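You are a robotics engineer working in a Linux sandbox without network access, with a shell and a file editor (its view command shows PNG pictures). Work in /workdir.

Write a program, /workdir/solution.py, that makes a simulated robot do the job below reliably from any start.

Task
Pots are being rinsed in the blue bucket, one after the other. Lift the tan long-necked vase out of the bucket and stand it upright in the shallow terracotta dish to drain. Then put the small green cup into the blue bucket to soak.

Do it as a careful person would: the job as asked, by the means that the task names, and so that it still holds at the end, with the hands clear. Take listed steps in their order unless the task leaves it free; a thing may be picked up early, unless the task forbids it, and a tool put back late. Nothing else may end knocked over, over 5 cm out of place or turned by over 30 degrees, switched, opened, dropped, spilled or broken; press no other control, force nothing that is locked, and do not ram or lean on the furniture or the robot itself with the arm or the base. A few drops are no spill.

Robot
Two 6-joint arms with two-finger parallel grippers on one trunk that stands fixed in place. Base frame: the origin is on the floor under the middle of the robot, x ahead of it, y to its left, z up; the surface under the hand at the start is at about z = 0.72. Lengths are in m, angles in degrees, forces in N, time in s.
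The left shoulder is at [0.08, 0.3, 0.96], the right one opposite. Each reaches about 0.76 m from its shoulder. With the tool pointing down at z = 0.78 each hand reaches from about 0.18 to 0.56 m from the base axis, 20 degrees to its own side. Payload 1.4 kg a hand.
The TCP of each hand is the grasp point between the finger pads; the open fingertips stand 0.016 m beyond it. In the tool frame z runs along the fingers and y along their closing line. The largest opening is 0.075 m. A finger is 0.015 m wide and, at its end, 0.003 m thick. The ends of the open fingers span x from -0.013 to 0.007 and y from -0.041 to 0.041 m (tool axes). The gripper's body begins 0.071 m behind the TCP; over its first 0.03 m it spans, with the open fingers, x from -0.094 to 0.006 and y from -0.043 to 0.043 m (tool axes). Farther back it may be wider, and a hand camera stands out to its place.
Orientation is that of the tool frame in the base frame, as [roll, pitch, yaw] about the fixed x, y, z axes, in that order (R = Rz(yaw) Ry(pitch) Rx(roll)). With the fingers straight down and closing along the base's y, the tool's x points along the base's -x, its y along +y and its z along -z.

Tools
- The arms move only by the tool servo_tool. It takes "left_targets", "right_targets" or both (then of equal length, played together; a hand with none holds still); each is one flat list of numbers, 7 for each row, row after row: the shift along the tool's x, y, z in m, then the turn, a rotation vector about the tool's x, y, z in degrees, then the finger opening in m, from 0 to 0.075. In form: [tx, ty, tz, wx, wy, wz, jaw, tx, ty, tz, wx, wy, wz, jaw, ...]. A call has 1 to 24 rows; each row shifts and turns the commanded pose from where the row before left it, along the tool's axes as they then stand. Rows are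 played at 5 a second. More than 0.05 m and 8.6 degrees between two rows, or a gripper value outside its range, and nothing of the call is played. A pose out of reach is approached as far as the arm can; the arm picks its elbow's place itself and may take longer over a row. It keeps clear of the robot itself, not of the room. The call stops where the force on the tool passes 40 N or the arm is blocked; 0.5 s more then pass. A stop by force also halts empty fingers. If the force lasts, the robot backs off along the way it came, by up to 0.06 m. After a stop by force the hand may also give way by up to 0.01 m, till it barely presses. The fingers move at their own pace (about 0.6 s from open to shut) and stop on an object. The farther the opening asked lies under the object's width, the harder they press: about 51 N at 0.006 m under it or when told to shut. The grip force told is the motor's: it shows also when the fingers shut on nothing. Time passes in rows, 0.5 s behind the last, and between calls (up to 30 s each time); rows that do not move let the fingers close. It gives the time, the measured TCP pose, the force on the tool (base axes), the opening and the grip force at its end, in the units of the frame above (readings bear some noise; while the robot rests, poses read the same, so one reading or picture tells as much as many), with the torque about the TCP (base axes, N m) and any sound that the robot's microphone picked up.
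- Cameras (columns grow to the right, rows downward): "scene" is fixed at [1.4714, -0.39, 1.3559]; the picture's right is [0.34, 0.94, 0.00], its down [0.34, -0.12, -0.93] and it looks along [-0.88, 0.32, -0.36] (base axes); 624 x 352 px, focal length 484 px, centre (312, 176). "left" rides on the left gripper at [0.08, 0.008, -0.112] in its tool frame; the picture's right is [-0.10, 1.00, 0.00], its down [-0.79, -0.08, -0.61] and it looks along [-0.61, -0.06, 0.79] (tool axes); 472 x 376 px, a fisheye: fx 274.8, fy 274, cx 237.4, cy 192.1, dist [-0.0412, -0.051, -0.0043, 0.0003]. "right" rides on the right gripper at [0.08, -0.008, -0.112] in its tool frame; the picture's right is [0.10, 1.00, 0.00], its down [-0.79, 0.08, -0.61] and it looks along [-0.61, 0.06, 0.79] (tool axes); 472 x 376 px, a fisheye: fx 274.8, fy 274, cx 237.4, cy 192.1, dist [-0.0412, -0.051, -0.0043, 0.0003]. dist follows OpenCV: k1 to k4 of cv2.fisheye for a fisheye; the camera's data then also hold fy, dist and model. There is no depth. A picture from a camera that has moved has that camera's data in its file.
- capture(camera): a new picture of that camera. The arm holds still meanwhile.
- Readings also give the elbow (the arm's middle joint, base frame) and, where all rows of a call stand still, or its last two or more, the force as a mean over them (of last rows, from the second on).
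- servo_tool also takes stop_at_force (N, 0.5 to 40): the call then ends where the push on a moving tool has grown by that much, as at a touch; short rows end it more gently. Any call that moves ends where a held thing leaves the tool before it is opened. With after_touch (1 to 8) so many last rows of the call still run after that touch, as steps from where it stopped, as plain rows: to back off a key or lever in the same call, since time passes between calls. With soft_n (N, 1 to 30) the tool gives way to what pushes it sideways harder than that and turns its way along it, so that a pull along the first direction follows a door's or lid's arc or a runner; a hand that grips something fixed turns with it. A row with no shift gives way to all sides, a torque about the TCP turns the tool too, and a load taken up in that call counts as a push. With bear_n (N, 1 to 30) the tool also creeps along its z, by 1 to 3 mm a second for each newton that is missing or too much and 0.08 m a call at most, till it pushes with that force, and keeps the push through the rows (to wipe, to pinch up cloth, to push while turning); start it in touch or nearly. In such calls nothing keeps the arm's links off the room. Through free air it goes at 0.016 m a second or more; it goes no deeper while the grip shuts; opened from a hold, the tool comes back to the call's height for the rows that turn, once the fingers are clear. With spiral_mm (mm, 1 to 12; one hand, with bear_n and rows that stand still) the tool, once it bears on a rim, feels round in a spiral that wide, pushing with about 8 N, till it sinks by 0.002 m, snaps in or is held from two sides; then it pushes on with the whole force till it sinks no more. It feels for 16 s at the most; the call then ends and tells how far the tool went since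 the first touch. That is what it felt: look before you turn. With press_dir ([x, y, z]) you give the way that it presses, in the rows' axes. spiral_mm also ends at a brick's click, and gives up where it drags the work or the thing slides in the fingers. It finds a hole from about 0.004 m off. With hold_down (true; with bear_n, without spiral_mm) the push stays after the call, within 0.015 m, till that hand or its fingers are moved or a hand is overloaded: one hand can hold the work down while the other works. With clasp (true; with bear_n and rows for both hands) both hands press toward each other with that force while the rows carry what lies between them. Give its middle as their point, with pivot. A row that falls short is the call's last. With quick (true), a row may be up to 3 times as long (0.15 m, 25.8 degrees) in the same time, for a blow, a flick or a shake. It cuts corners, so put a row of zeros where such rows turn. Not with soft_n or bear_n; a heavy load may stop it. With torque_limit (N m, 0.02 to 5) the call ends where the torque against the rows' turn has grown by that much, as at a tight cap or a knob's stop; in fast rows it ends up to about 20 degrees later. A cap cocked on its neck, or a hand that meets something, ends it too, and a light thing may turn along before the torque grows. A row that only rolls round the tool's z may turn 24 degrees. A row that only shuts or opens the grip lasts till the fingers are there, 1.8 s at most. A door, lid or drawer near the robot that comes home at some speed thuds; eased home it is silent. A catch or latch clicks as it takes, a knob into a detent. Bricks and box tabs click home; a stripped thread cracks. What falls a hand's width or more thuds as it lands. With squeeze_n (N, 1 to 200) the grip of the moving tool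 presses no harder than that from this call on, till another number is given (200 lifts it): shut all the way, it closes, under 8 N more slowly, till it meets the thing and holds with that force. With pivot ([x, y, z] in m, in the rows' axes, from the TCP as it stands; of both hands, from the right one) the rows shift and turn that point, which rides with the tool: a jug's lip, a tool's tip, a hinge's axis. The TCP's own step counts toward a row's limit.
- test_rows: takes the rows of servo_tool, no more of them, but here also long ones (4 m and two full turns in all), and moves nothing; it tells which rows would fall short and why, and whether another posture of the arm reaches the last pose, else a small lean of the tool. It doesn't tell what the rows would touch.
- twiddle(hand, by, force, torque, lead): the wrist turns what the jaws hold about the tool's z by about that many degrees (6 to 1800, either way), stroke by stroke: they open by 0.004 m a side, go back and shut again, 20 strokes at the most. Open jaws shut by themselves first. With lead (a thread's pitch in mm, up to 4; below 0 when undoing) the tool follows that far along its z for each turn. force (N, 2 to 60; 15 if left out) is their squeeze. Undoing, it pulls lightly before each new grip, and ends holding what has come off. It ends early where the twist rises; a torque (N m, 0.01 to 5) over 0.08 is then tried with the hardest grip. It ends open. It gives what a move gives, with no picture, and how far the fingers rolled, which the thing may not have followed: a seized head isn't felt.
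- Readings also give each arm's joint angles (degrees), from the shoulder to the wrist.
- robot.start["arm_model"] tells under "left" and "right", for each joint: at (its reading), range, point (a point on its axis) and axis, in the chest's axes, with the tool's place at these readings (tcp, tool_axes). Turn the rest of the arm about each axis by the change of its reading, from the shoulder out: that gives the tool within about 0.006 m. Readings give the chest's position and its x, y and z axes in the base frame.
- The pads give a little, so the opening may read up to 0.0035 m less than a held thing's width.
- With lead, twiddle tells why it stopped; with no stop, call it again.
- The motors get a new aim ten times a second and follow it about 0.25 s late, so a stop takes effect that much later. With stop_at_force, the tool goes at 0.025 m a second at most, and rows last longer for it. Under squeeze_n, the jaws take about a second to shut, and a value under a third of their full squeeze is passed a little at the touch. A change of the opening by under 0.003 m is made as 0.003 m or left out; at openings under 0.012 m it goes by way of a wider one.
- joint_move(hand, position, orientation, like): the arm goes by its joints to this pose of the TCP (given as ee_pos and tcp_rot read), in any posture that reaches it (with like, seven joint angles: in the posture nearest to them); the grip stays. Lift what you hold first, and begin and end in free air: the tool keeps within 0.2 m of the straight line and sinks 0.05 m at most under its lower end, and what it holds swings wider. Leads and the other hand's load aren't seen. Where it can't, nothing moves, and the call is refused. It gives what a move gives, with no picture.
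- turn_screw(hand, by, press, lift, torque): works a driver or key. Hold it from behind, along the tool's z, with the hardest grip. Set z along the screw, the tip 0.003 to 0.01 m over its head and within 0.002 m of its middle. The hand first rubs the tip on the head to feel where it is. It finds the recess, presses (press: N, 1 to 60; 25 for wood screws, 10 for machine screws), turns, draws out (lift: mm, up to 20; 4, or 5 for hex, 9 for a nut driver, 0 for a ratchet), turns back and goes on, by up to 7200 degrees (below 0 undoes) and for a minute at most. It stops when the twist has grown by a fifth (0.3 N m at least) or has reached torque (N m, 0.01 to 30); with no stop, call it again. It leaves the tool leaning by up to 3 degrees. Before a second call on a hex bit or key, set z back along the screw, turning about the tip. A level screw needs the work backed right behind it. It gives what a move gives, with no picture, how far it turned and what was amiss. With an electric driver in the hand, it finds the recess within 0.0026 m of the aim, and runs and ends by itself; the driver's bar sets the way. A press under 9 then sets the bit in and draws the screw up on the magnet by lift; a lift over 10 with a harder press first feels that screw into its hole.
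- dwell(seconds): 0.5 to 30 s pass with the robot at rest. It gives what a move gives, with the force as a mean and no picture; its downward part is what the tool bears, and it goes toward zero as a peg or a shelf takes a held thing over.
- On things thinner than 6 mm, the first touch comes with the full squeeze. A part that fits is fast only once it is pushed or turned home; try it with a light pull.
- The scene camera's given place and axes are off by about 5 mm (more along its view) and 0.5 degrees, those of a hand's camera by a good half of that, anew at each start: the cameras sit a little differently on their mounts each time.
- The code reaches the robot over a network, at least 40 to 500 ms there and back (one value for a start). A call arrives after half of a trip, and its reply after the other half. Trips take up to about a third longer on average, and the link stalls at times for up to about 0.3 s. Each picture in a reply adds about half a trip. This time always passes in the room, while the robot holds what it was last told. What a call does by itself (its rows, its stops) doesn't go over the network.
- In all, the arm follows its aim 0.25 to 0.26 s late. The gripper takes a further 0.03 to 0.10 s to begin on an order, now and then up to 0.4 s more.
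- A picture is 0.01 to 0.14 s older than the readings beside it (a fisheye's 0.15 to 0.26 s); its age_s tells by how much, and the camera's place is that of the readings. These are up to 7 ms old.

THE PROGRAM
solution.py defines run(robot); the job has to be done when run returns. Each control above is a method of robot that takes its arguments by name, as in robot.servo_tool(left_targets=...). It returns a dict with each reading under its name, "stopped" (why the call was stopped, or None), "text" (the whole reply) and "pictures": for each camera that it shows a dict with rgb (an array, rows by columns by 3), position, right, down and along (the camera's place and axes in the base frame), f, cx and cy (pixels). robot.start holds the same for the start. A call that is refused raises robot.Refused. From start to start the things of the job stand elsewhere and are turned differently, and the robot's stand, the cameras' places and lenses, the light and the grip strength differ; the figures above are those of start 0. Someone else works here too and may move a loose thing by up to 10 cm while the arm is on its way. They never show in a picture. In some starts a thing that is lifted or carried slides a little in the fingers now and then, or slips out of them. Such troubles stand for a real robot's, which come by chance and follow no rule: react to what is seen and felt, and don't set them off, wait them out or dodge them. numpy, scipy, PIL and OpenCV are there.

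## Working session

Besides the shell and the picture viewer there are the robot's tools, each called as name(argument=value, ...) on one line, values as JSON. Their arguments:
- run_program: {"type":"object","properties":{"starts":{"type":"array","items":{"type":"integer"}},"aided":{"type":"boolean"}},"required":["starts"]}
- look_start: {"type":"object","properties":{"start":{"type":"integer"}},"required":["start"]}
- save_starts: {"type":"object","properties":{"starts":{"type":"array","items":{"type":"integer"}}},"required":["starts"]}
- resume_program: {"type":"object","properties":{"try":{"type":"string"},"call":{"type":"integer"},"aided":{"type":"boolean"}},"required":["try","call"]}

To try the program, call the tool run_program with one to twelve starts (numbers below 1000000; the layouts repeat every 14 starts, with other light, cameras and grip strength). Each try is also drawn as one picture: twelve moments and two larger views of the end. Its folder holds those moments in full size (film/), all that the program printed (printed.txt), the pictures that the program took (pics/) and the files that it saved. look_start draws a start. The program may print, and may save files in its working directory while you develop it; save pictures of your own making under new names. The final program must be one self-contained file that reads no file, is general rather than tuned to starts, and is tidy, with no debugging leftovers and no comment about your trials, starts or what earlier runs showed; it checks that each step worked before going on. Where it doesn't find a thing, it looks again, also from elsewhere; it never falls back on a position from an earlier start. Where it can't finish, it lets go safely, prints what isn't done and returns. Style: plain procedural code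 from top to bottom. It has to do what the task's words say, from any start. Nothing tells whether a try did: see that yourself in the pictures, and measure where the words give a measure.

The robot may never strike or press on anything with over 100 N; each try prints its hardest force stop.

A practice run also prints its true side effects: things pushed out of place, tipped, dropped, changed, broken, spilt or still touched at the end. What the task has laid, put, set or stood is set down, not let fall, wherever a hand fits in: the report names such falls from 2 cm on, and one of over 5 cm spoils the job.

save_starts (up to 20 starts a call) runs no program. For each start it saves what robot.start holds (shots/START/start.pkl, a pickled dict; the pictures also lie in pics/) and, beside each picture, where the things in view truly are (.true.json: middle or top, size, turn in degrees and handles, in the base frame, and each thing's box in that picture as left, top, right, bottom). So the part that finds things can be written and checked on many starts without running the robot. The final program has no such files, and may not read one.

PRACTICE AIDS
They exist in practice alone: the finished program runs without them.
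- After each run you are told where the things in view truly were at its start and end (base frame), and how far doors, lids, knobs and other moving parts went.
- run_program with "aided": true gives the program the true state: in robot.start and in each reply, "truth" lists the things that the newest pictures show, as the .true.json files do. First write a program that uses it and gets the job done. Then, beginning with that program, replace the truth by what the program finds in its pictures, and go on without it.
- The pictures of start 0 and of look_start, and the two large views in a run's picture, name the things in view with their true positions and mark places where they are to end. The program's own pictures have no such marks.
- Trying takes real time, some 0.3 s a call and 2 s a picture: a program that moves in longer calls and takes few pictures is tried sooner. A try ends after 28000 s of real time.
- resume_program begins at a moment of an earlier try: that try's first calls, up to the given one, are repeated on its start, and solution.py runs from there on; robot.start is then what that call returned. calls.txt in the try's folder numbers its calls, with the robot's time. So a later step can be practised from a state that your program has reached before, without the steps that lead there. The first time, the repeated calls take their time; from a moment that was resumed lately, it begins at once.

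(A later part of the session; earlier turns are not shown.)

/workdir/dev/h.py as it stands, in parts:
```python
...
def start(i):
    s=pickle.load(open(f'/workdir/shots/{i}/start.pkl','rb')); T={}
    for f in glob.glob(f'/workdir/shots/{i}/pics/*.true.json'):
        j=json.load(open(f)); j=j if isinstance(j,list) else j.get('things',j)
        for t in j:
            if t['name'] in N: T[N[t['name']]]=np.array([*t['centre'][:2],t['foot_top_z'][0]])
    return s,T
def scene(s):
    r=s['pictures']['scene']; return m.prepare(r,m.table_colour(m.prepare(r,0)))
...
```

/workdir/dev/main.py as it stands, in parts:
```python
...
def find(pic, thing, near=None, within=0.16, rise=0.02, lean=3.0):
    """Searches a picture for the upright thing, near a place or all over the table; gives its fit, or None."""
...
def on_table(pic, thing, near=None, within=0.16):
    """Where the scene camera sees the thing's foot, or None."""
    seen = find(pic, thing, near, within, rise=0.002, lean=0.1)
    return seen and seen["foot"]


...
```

View /workdir/dev/z.png

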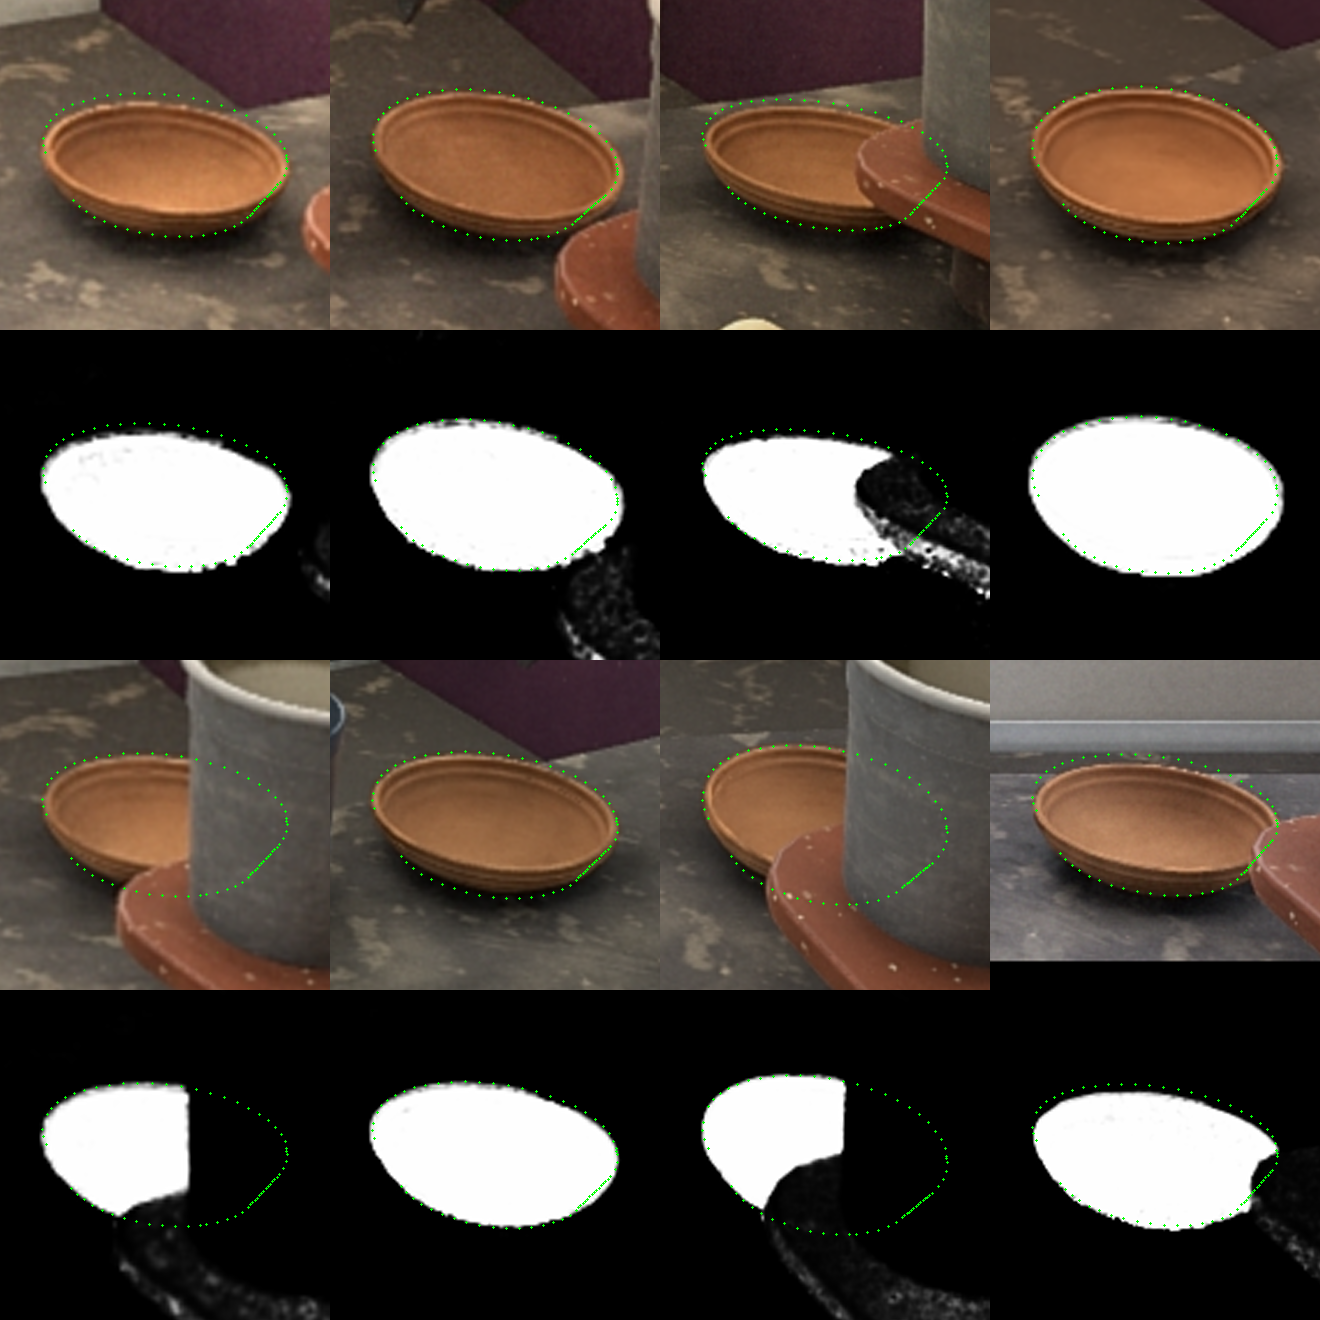

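```bash
cd /workdir/dev && cat > e5.py <<'E'
from h import *
D=[]
for i in range(20):
    s,T=start(i); p=scene(s)
    b=m.on_table(p,m.BUCKET); c=m.on_table(p,m.CUP)
    D.append((p,T,b-T['tub'],c-T['cup']))
print('cup-bucket',(np.mean([d[3]-d[2] for d in D],0)*1000).round(1),(np.std([d[3]-d[2] for d in D],0)*1000).round(1),'bucket',(np.mean([d[2] for d in D],0)*1000).round(1),(np.std([d[2] for d in D],0)*1000).round(1))
for ol in ([(0.074,0),(0.094,0.035),(0.093,0.04)],[(0.062,0),(0.094,0.035),(0.093,0.04)],[(0.056,0),(0.094,0.035),(0.092,0.04)],[(0.056,0),(0.078,0.016),(0.094,0.035),(0.091,0.04)],[(0.05,0),(0.078,0.016),(0.094,0.035),(0.091,0.04)],[(0.05,0),(0.074,0.016),(0.094,0.035),(0.091,0.04)],[(0.055,0),(0.08,0.02),(0.093,0.034),(0.09,0.039)]):
    th=dict(m.DISH,outline=ol); E=[];Q=[]
    for p,T,eb,ec in D:
        r=m.find(p,th,T['dish'],0.05,rise=0.002,lean=0.1)
        if r: E.append(r['foot']-T['dish']-eb); Q.append(r['edge'])
    E=np.array(E)*1000
    print(ol,len(E),E.mean(0).round(1),E.std(0).round(1),np.abs(E).max(0).round(),np.mean(Q).round(3),np.min(Q).round(2))
E
python3 e5.py
```

```text
cup-bucket [-2.4  1.8 -0.9] [1.9 2.2 0.5] bucket [ 3.8 -1.8  0.4] [9.6 7.1 0.5]
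[(0.074, 0), (0.094, 0.035), (0.093, 0.04)] 20 [-11.6   6.9  -0.6] [5.5 3.9 0.5] [24. 13.  2.] 0.67 0.4
[(0.062, 0), (0.094, 0.035), (0.093, 0.04)] 20 [-6.5  3.2 -0.3] [3.7 3.3 0.5] [16.  9.  1.] 0.759 0.42
[(0.056, 0), (0.094, 0.035), (0.092, 0.04)] 19 [-2.5  1.  -0.1] [3.6 3.6 0.5] [13. 10.  1.] 0.709 0.46
[(0.056, 0), (0.078, 0.016), (0.094, 0.035), (0.091, 0.04)] 19 [-3.4  1.8 -0.1] [3.4 3.1 0.5] [15.  9.  1.] 0.81 0.49
[(0.05, 0), (0.078, 0.016), (0.094, 0.035), (0.091, 0.04)] 20 [-2.9  1.1 -0.1] [4.1 3.1 0.5] [16.  8.  1.] 0.748 0.42
[(0.05, 0), (0.074, 0.016), (0.094, 0.035), (0.091, 0.04)] 18 [ 1.5 -1.2 -0. ] [2.3 2.9 0.5] [5. 6. 1.] 0.676 0.52
[(0.055, 0), (0.08, 0.02), (0.093, 0.034), (0.09, 0.039)] 19 [-1.8  1.  -0.1] [4.1 3.4 0.5] [16. 10.  1.] 0.685 0.46
```

```bash
cd /workdir && sed 's/  */ /g' runs/007_start6/trace.txt | cut -c1-150 | grep -E "^ ?(1[3-9]|2[0-9]|5[89]|6[0-8]) "; for s in 9 13 17; do echo; sed 's/  */ /g' runs/008_start$s/trace.txt | cut -c1-150 | grep -E "sink_cup|fit|BUCKET" | tail -32 | grep -v capture; done
```

```text
 13 20.2 grasp_vase/set_jaw l 0.507 0.010 0.893 lag 0 -1 -3 o0.0355 Fz2 vase(0.501 0.012 z0.723 t2)
 14 scene_picture capture scene
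 15 22.2 stand_vase/lift_vase l 0.507 0.010 0.894 lag 0 -2 4 o0.0355 Fz-3 vase(0.501 0.012 z0.722 t2)
 16 23.4 stand_vase/lift_vase l 0.506 0.011 0.895 lag 1 -3 11 o0.0355 Fz-3 vase(0.499 0.013 z0.722 t3)
 17 24.5 stand_vase/lift_vase l 0.506 0.011 0.899 lag 2 -4 15 o0.0355 Fz-4 vase(0.500 0.013 z0.726 t3)
 18 25.7 stand_vase/lift_vase l 0.505 0.011 0.903 lag 4 -5 19 o0.0357 Fz-0 vase(0.497 0.014 z0.722 t3)
 19 26.8 stand_vase/lift_vase l 0.506 0.011 0.909 lag 5 -6 21 o0.0356 Fz-4 vase(0.498 0.013 z0.728 t2)
 20 28.4 stand_vase/lift_vase l 0.501 0.013 0.920 lag 10 -9 35 o0.0356 Fz-6 vase(0.495 0.015 z0.738 t2)
 21 29.9 stand_vase/lift_vase l 0.501 0.012 0.936 lag 15 -11 45 o0.0356 Fz-7 vase(0.495 0.013 z0.754 t2)
 22 31.5 stand_vase/lift_vase l 0.508 0.009 0.959 lag 12 -9 48 o0.0356 Fz-6 vase(0.504 0.008 z0.779 t0)
 23 33.0 stand_vase/lift_vase l 0.508 0.009 0.982 lag 10 -8 50 o0.0356 Fz-6 vase(0.504 0.008 z0.802 t1)
 24 34.6 stand_vase/lift_vase l 0.507 0.009 1.007 lag 10 -8 50 o0.0354 Fz-7 vase(0.503 0.008 z0.827 t0)
 25 36.1 stand_vase/lift_vase l 0.508 0.008 1.032 lag 8 -6 50 o0.0354 Fz-7 vase(0.504 0.007 z0.852 t1)
 26 37.7 stand_vase/lift_vase l 0.506 0.009 1.057 lag 8 -6 50 o0.0354 Fz-6 vase(0.503 0.007 z0.876 t1)
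 27 39.1 stand_vase/lift_vase l 0.507 0.009 1.073 lag 8 -5 47 o0.0354 Fz-6 vase(0.504 0.008 z0.892 t1)
 28 44.6 stand_vase/settle l 0.467 0.358 1.082 lag 4 55 35 o0.0351 Fz-2 vase(0.464 0.358 z0.903 t2)
 29 47.0 stand_vase/settle l 0.458 0.408 1.083 lag 13 5 33 o0.0351 Fz-6 vase(0.455 0.407 z0.905 t2)
 58 84.0 grasp_cup/approach/travel/rise_to r 0.394 -0.302 0.892 lag 3 0 6 o0.0750 Fz-3
 59 86.4 grasp_cup/approach/travel/settle r 0.534 -0.235 0.906 lag 2 3 -2 o0.0750 Fz0
 60 87.6 grasp_cup/approach/travel/settle r 0.538 -0.232 0.897 lag 0 3 -2 o0.0750 Fz-1
 61 grasp_cup/approach/look/hand_picture capture right
 62 90.6 grasp_cup/approach/settle r 0.582 -0.225 0.819 lag -1 -1 -7 o0.0750 Fz1 cup(0.652 -0.143 z0.720 t0)
 63 91.8 grasp_cup/approach/settle r 0.581 -0.228 0.812 lag -2 -2 -7 o0.0750 Fz1
 64 grasp_cup/approach/look/hand_picture capture right
 65 94.2 grasp_cup/approach/rise_to r 0.576 -0.229 0.874 lag 3 -0 12 o0.0750 Fz-2
 66 95.3 grasp_cup/approach/travel/rise_to r 0.575 -0.229 0.894 lag 4 -0 11 o0.0750 Fz-1
 67 96.9 grasp_cup/approach/travel/settle r 0.587 -0.160 0.906 lag -0 -2 -4 o0.0750 Fz-2
 68 98.0 grasp_cup/approach/travel/settle r 0.582 -0.162 0.893 lag -1 -2 -4 o0.0750 Fz0

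 81 115.5 sink_cup/settle r 0.457 -0.033 0.929 lag 6 6 6 o0.0482 Fz-2 cup(0.450 -0.024 z0.881 t0)
 82 116.7 sink_cup/settle r 0.461 -0.029 0.934 lag 5 6 8 o0.0482 Fz-0 cup(0.454 -0.020 z0.886 t1)
 fit CUP: [ 0.463 -0.028 0.876] err [ 9. -8. -10.] ax [0.1 0.4] e0.80 f0.99 d1.2
 find BUCKET: [ 0.449 -0.039 0.71 ] err [ 11. -11. -10.] ax [-0.3 0.3] e0.91 f0.89 d1.9
 84 118.9 sink_cup/settle r 0.464 -0.026 0.883 lag 2 3 -1 o0.0482 Fz1 cup(0.457 -0.016 z0.835 t2)
 85 120.0 sink_cup/settle r 0.460 -0.029 0.874 lag 3 3 -0 o0.0482 Fz1 cup(0.453 -0.019 z0.827 t1)
 fit CUP: [ 0.461 -0.028 0.818] err [ 8. -9. -9.] ax [0. 0.5] e0.77 f0.99 d1.3
 find BUCKET: [ 0.45 -0.037 0.709] err [ 9. -9. -11.] ax [-1.8 -0.6] e0.71 f0.92 d1.3
 87 122.0 sink_cup/settle r 0.455 -0.032 0.862 lag 6 5 12 o0.0482 Fz-2 cup(0.448 -0.022 z0.814 t1)
 88 123.2 sink_cup/settle r 0.457 -0.030 0.873 lag 7 6 14 o0.0482 Fz-3 cup(0.450 -0.021 z0.825 t3)
 fit CUP: [ 0.458 -0.029 0.816] err [ 9. -8. -10.] ax [ 1.4 -0.5] e0.86 f0.98 d1.2
 find BUCKET: [ 0.446 -0.037 0.709] err [ 7. -10. -11.] ax [-0.4 -0.2] e0.70 f0.95 d1.3
 90 125.9 sink_cup/settle r 0.461 -0.028 0.856 lag 4 4 -0 o0.0482 Fz0 cup(0.455 -0.017 z0.807 t5)
 91 127.2 sink_cup/settle r 0.459 -0.028 0.841 lag 3 3 -0 o0.0482 Fz1 cup(0.453 -0.019 z0.793 t4)
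 92 128.8 sink_cup/settle r 0.458 -0.030 0.816 lag 3 3 -0 o0.0482 Fz1 cup(0.452 -0.019 z0.768 t4)
 93 130.1 sink_cup/settle r 0.458 -0.030 0.796 lag 3 4 -0 o0.0482 Fz1 cup(0.451 -0.020 z0.748 t3)
 94 131.6 sink_cup/settle r 0.461 -0.028 0.784 lag 1 3 -1 o0.0483 Fz0 cup(0.454 -0.018 z0.736 t4)
 95 132.7 sink_cup/settle r 0.457 -0.029 0.781 lag 1 2 1 o0.0483 Fz0 cup(0.451 -0.020 z0.733 t3)
 96 133.9 sink_cup/settle r 0.458 -0.030 0.781 lag 2 3 4 o0.0483 Fz-1
 97 135.0 sink_cup/settle r 0.456 -0.031 0.780 lag 5 4 7 o0.0483 Fz-1 cup(0.448 -0.021 z0.732 t2)
 98 136.2 sink_cup/settle r 0.457 -0.029 0.781 lag 6 4 9 o0.0483 Fz-2 cup(0.450 -0.019 z0.733 t3)
 99 137.4 sink_cup/settle r 0.458 -0.030 0.781 lag 6 5 11 o0.0483 Fz-4
100 138.6 sink_cup r 0.459 -0.028 0.782 lag 5 3 7 o0.0483 Fz-0 cup(0.453 -0.019 z0.734 t4)
101 140.3 sink_cup/set_jaw r 0.460 -0.028 0.782 lag 4 3 6 o0.0543 Fz-2 cup(0.458 -0.016 z0.724 t0)
102 141.5 sink_cup r 0.461 -0.028 0.783 lag 2 2 3 o0.0543 Fz0
103 142.6 sink_cup r 0.457 -0.030 0.785 lag 3 3 9 o0.0543 Fz-2
104 144.2 sink_cup r 0.459 -0.030 0.812 lag 3 3 9 o0.0543 Fz-3
105 145.7 sink_cup r 0.457 -0.030 0.850 lag 4 3 10 o0.0543 Fz-3
106 148.1 sink_cup r 0.461 -0.028 0.942 lag 1 1 9 o0.0543 Fz-3

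 fit CUP: [0.52 0.007 0.885] err [ 8. 0. -1.] ax [-0.3 0.7] e0.86 f1.00 d1.2
 find BUCKET: [ 0.511 -0.007 0.718] err [10. 1. -2.] ax [-0.2 0.2] e0.75 f0.89 d2.3
 84 108.3 sink_cup/settle r 0.523 0.004 0.888 lag 3 -0 -3 o0.0480 Fz1 cup(0.518 0.005 z0.827 t2)
 85 109.3 sink_cup/settle r 0.522 0.003 0.882 lag 3 0 -1 o0.0480 Fz1 cup(0.517 0.004 z0.821 t2)
 fit CUP: [0.523 0.003 0.822] err [ 7. -1. -1.] ax [ 0.4 -0.1] e0.88 f0.99 d1.2
 find BUCKET: [ 0.509 -0.006 0.718] err [ 7. 1. -2.] ax [-1.4 -1. ] e0.73 f0.91 d1.3
 87 111.0 sink_cup/settle r 0.515 -0.003 0.865 lag 6 3 18 o0.0480 Fz-1 cup(0.510 -0.002 z0.803 t3)
 88 112.1 sink_cup/settle r 0.519 0.001 0.888 lag 5 2 14 o0.0480 Fz-2 cup(0.516 0.001 z0.827 t1)
 89 113.1 sink_cup/settle r 0.519 0.001 0.888 lag 5 2 10 o0.0480 Fz-1
 90 114.1 sink_cup/settle r 0.519 -0.000 0.888 lag 4 3 6 o0.0480 Fz-0 cup(0.515 0.001 z0.828 t1)
 91 115.1 sink_cup/settle r 0.519 0.001 0.888 lag 4 3 2 o0.0480 Fz-0 cup(0.515 0.000 z0.828 t1)
 92 116.1 sink_cup/settle r 0.518 -0.000 0.884 lag 4 3 1 o0.0480 Fz-0 cup(0.515 0.000 z0.825 t1)
 fit CUP: [0.522 0.001 0.823] err [ 7. 1. -2.] ax [-0.4 1.7] e0.74 f1.00 d1.2
 find BUCKET: [ 0.506 -0.007 0.719] err [ 5. 0. -1.] ax [-0.3 -0.4] e0.75 f0.97 d1.4
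 94 118.4 sink_cup/settle r 0.518 0.002 0.853 lag 3 3 3 o0.0480 Fz-0 cup(0.515 0.002 z0.793 t1)
 95 119.8 sink_cup/settle r 0.518 0.002 0.833 lag 2 2 -1 o0.0480 Fz1 cup(0.515 0.002 z0.773 t1)
 96 120.8 sink_cup/settle r 0.517 0.002 0.829 lag 2 2 -1 o0.0480 Fz1 cup(0.514 0.001 z0.770 t1)
 97 122.3 sink_cup/settle r 0.517 0.001 0.808 lag 2 2 -0 o0.0480 Fz0 cup(0.514 0.001 z0.748 t1)
 98 123.5 sink_cup/settle r 0.518 0.002 0.799 lag 2 2 -3 o0.0480 Fz0 cup(0.515 0.002 z0.739 t1)
 99 124.5 sink_cup/settle r 0.517 0.001 0.794 lag 2 2 -0 o0.0480 Fz1 cup(0.513 0.001 z0.734 t1)
100 125.5 sink_cup/settle r 0.516 0.001 0.794 lag 3 2 2 o0.0480 Fz0 cup(0.513 0.001 z0.734 t1)
101 126.6 sink_cup/settle r 0.517 0.002 0.794 lag 4 2 4 o0.0480 Fz0 cup(0.514 0.001 z0.734 t1)
102 127.6 sink_cup r 0.518 0.002 0.794 lag 3 2 0 o0.0480 Fz0 cup(0.514 0.002 z0.734 t1)
103 129.2 sink_cup/set_jaw r 0.519 0.003 0.796 lag 2 1 -1 o0.0540 Fz0 cup(0.515 0.001 z0.724 t0)
104 130.4 sink_cup r 0.521 0.004 0.797 lag -2 -2 -6 o0.0540 Fz1
105 131.5 sink_cup r 0.516 0.000 0.794 lag -0 -0 5 o0.0540 Fz-1
106 132.9 sink_cup r 0.514 -0.001 0.820 lag 2 2 9 o0.0540 Fz-2
107 134.5 sink_cup r 0.518 0.002 0.863 lag 1 1 10 o0.0540 Fz-2
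108 136.8 sink_cup r 0.518 0.001 0.955 lag 0 1 9 o0.0540 Fz-4

 94 127.8 sink_cup/settle r 0.556 0.085 0.902 lag 4 0 4 o0.0471 Fz-0 cup(0.568 0.085 z0.832 t1)
 95 128.9 sink_cup/settle r 0.554 0.085 0.901 lag 5 0 8 o0.0471 Fz-2 cup(0.566 0.085 z0.831 t1)
 96 130.0 sink_cup/settle r 0.555 0.085 0.902 lag 4 0 12 o0.0471 Fz-1 cup(0.567 0.085 z0.832 t0)
 97 131.1 sink_cup/settle r 0.556 0.085 0.902 lag 4 1 15 o0.0471 Fz-1 cup(0.568 0.084 z0.832 t0)
 98 132.2 sink_cup/settle r 0.554 0.084 0.902 lag 5 2 18 o0.0471 Fz-1 cup(0.566 0.083 z0.831 t0)
 99 133.3 sink_cup/settle r 0.555 0.084 0.902 lag 5 3 22 o0.0471 Fz-1 cup(0.567 0.084 z0.832 t0)
 fit CUP: [0.562 0.089 0.853] err [-5. 5. 21.] ax [1.4 0.3] e0.91 f0.97 d1.4
 find BUCKET: [0.544 0.076 0.742] err [-7. 4. 22.] ax [-0.5 -0.1] e0.79 f0.99 d1.2
101 135.8 sink_cup/settle r 0.557 0.086 0.881 lag 5 3 6 o0.0473 Fz-2 cup(0.569 0.084 z0.811 t2)
102 137.2 sink_cup/settle r 0.557 0.085 0.869 lag 4 2 3 o0.0473 Fz-3 cup(0.569 0.083 z0.797 t3)
103 138.3 sink_cup/settle r 0.557 0.084 0.864 lag 3 3 5 o0.0471 Fz0 cup(0.568 0.082 z0.792 t3)
104 139.4 sink_cup/settle r 0.556 0.085 0.864 lag 2 3 6 o0.0471 Fz-0
105 140.9 sink_cup/settle r 0.555 0.085 0.844 lag 3 3 3 o0.0471 Fz-0 cup(0.566 0.082 z0.772 t3)
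106 142.0 sink_cup/settle r 0.555 0.085 0.842 lag 4 3 2 o0.0471 Fz-2 cup(0.567 0.082 z0.771 t3)
107 143.5 sink_cup/settle r 0.556 0.086 0.824 lag 3 2 -2 o0.0471 Fz1 cup(0.568 0.083 z0.754 t3)
108 144.6 sink_cup/settle r 0.555 0.084 0.818 lag 4 3 1 o0.0471 Fz0 cup(0.566 0.082 z0.747 t4)
109 145.9 sink_cup/settle r 0.556 0.084 0.818 lag 4 4 4 o0.0473 Fz-1 cup(0.567 0.082 z0.746 t4)
110 147.0 sink_cup/settle r 0.555 0.085 0.818 lag 4 3 6 o0.0473 Fz-1 cup(0.567 0.082 z0.747 t3)
111 148.1 sink_cup/settle r 0.556 0.085 0.818 lag 4 3 8 o0.0473 Fz-2
112 149.2 sink_cup/settle r 0.556 0.085 0.818 lag 4 3 11 o0.0473 Fz-1 cup(0.567 0.082 z0.746 t4)
113 150.5 sink_cup/settle r 0.556 0.086 0.814 lag 4 2 5 o0.0473 Fz0 cup(0.569 0.082 z0.743 t3)
114 151.6 sink_cup/settle r 0.557 0.086 0.814 lag 2 1 -2 o0.0473 Fz1 cup(0.569 0.083 z0.744 t3)
115 152.8 sink_cup/settle r 0.555 0.084 0.806 lag 2 2 -1 o0.0473 Fz0 cup(0.566 0.081 z0.735 t3)
116 153.9 sink_cup r 0.554 0.084 0.801 lag 4 3 0 o0.0473 Fz1 cup(0.566 0.081 z0.731 t4)
117 155.0 sink_cup r 0.558 0.087 0.801 lag 1 1 -3 o0.0473 Fz0 cup(0.569 0.084 z0.731 t3)
118 156.8 sink_cup/set_jaw r 0.559 0.088 0.802 lag 1 -0 -4 o0.0532 Fz1 cup(0.568 0.082 z0.724 t0) tub(0.550 0.071 z0.720 t0)
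119 157.8 sink_cup r 0.557 0.086 0.801 lag -1 -2 -1 o0.0532 Fz1
120 159.2 sink_cup r 0.553 0.083 0.801 lag 2 0 13 o0.0530 Fz-4 cup(0.566 0.081 z0.724 t0) tub(0.548 0.070 z0.720 t0)
121 160.7 sink_cup r 0.555 0.084 0.837 lag 2 1 12 o0.0532 Fz-2 cup(0.566 0.080 z0.724 t0)
122 162.2 sink_cup r 0.556 0.085 0.877 lag 2 1 10 o0.0532 Fz-2
123 164.1 sink_cup r 0.557 0.086 0.974 lag 0 1 2 o0.0532 Fz1
```

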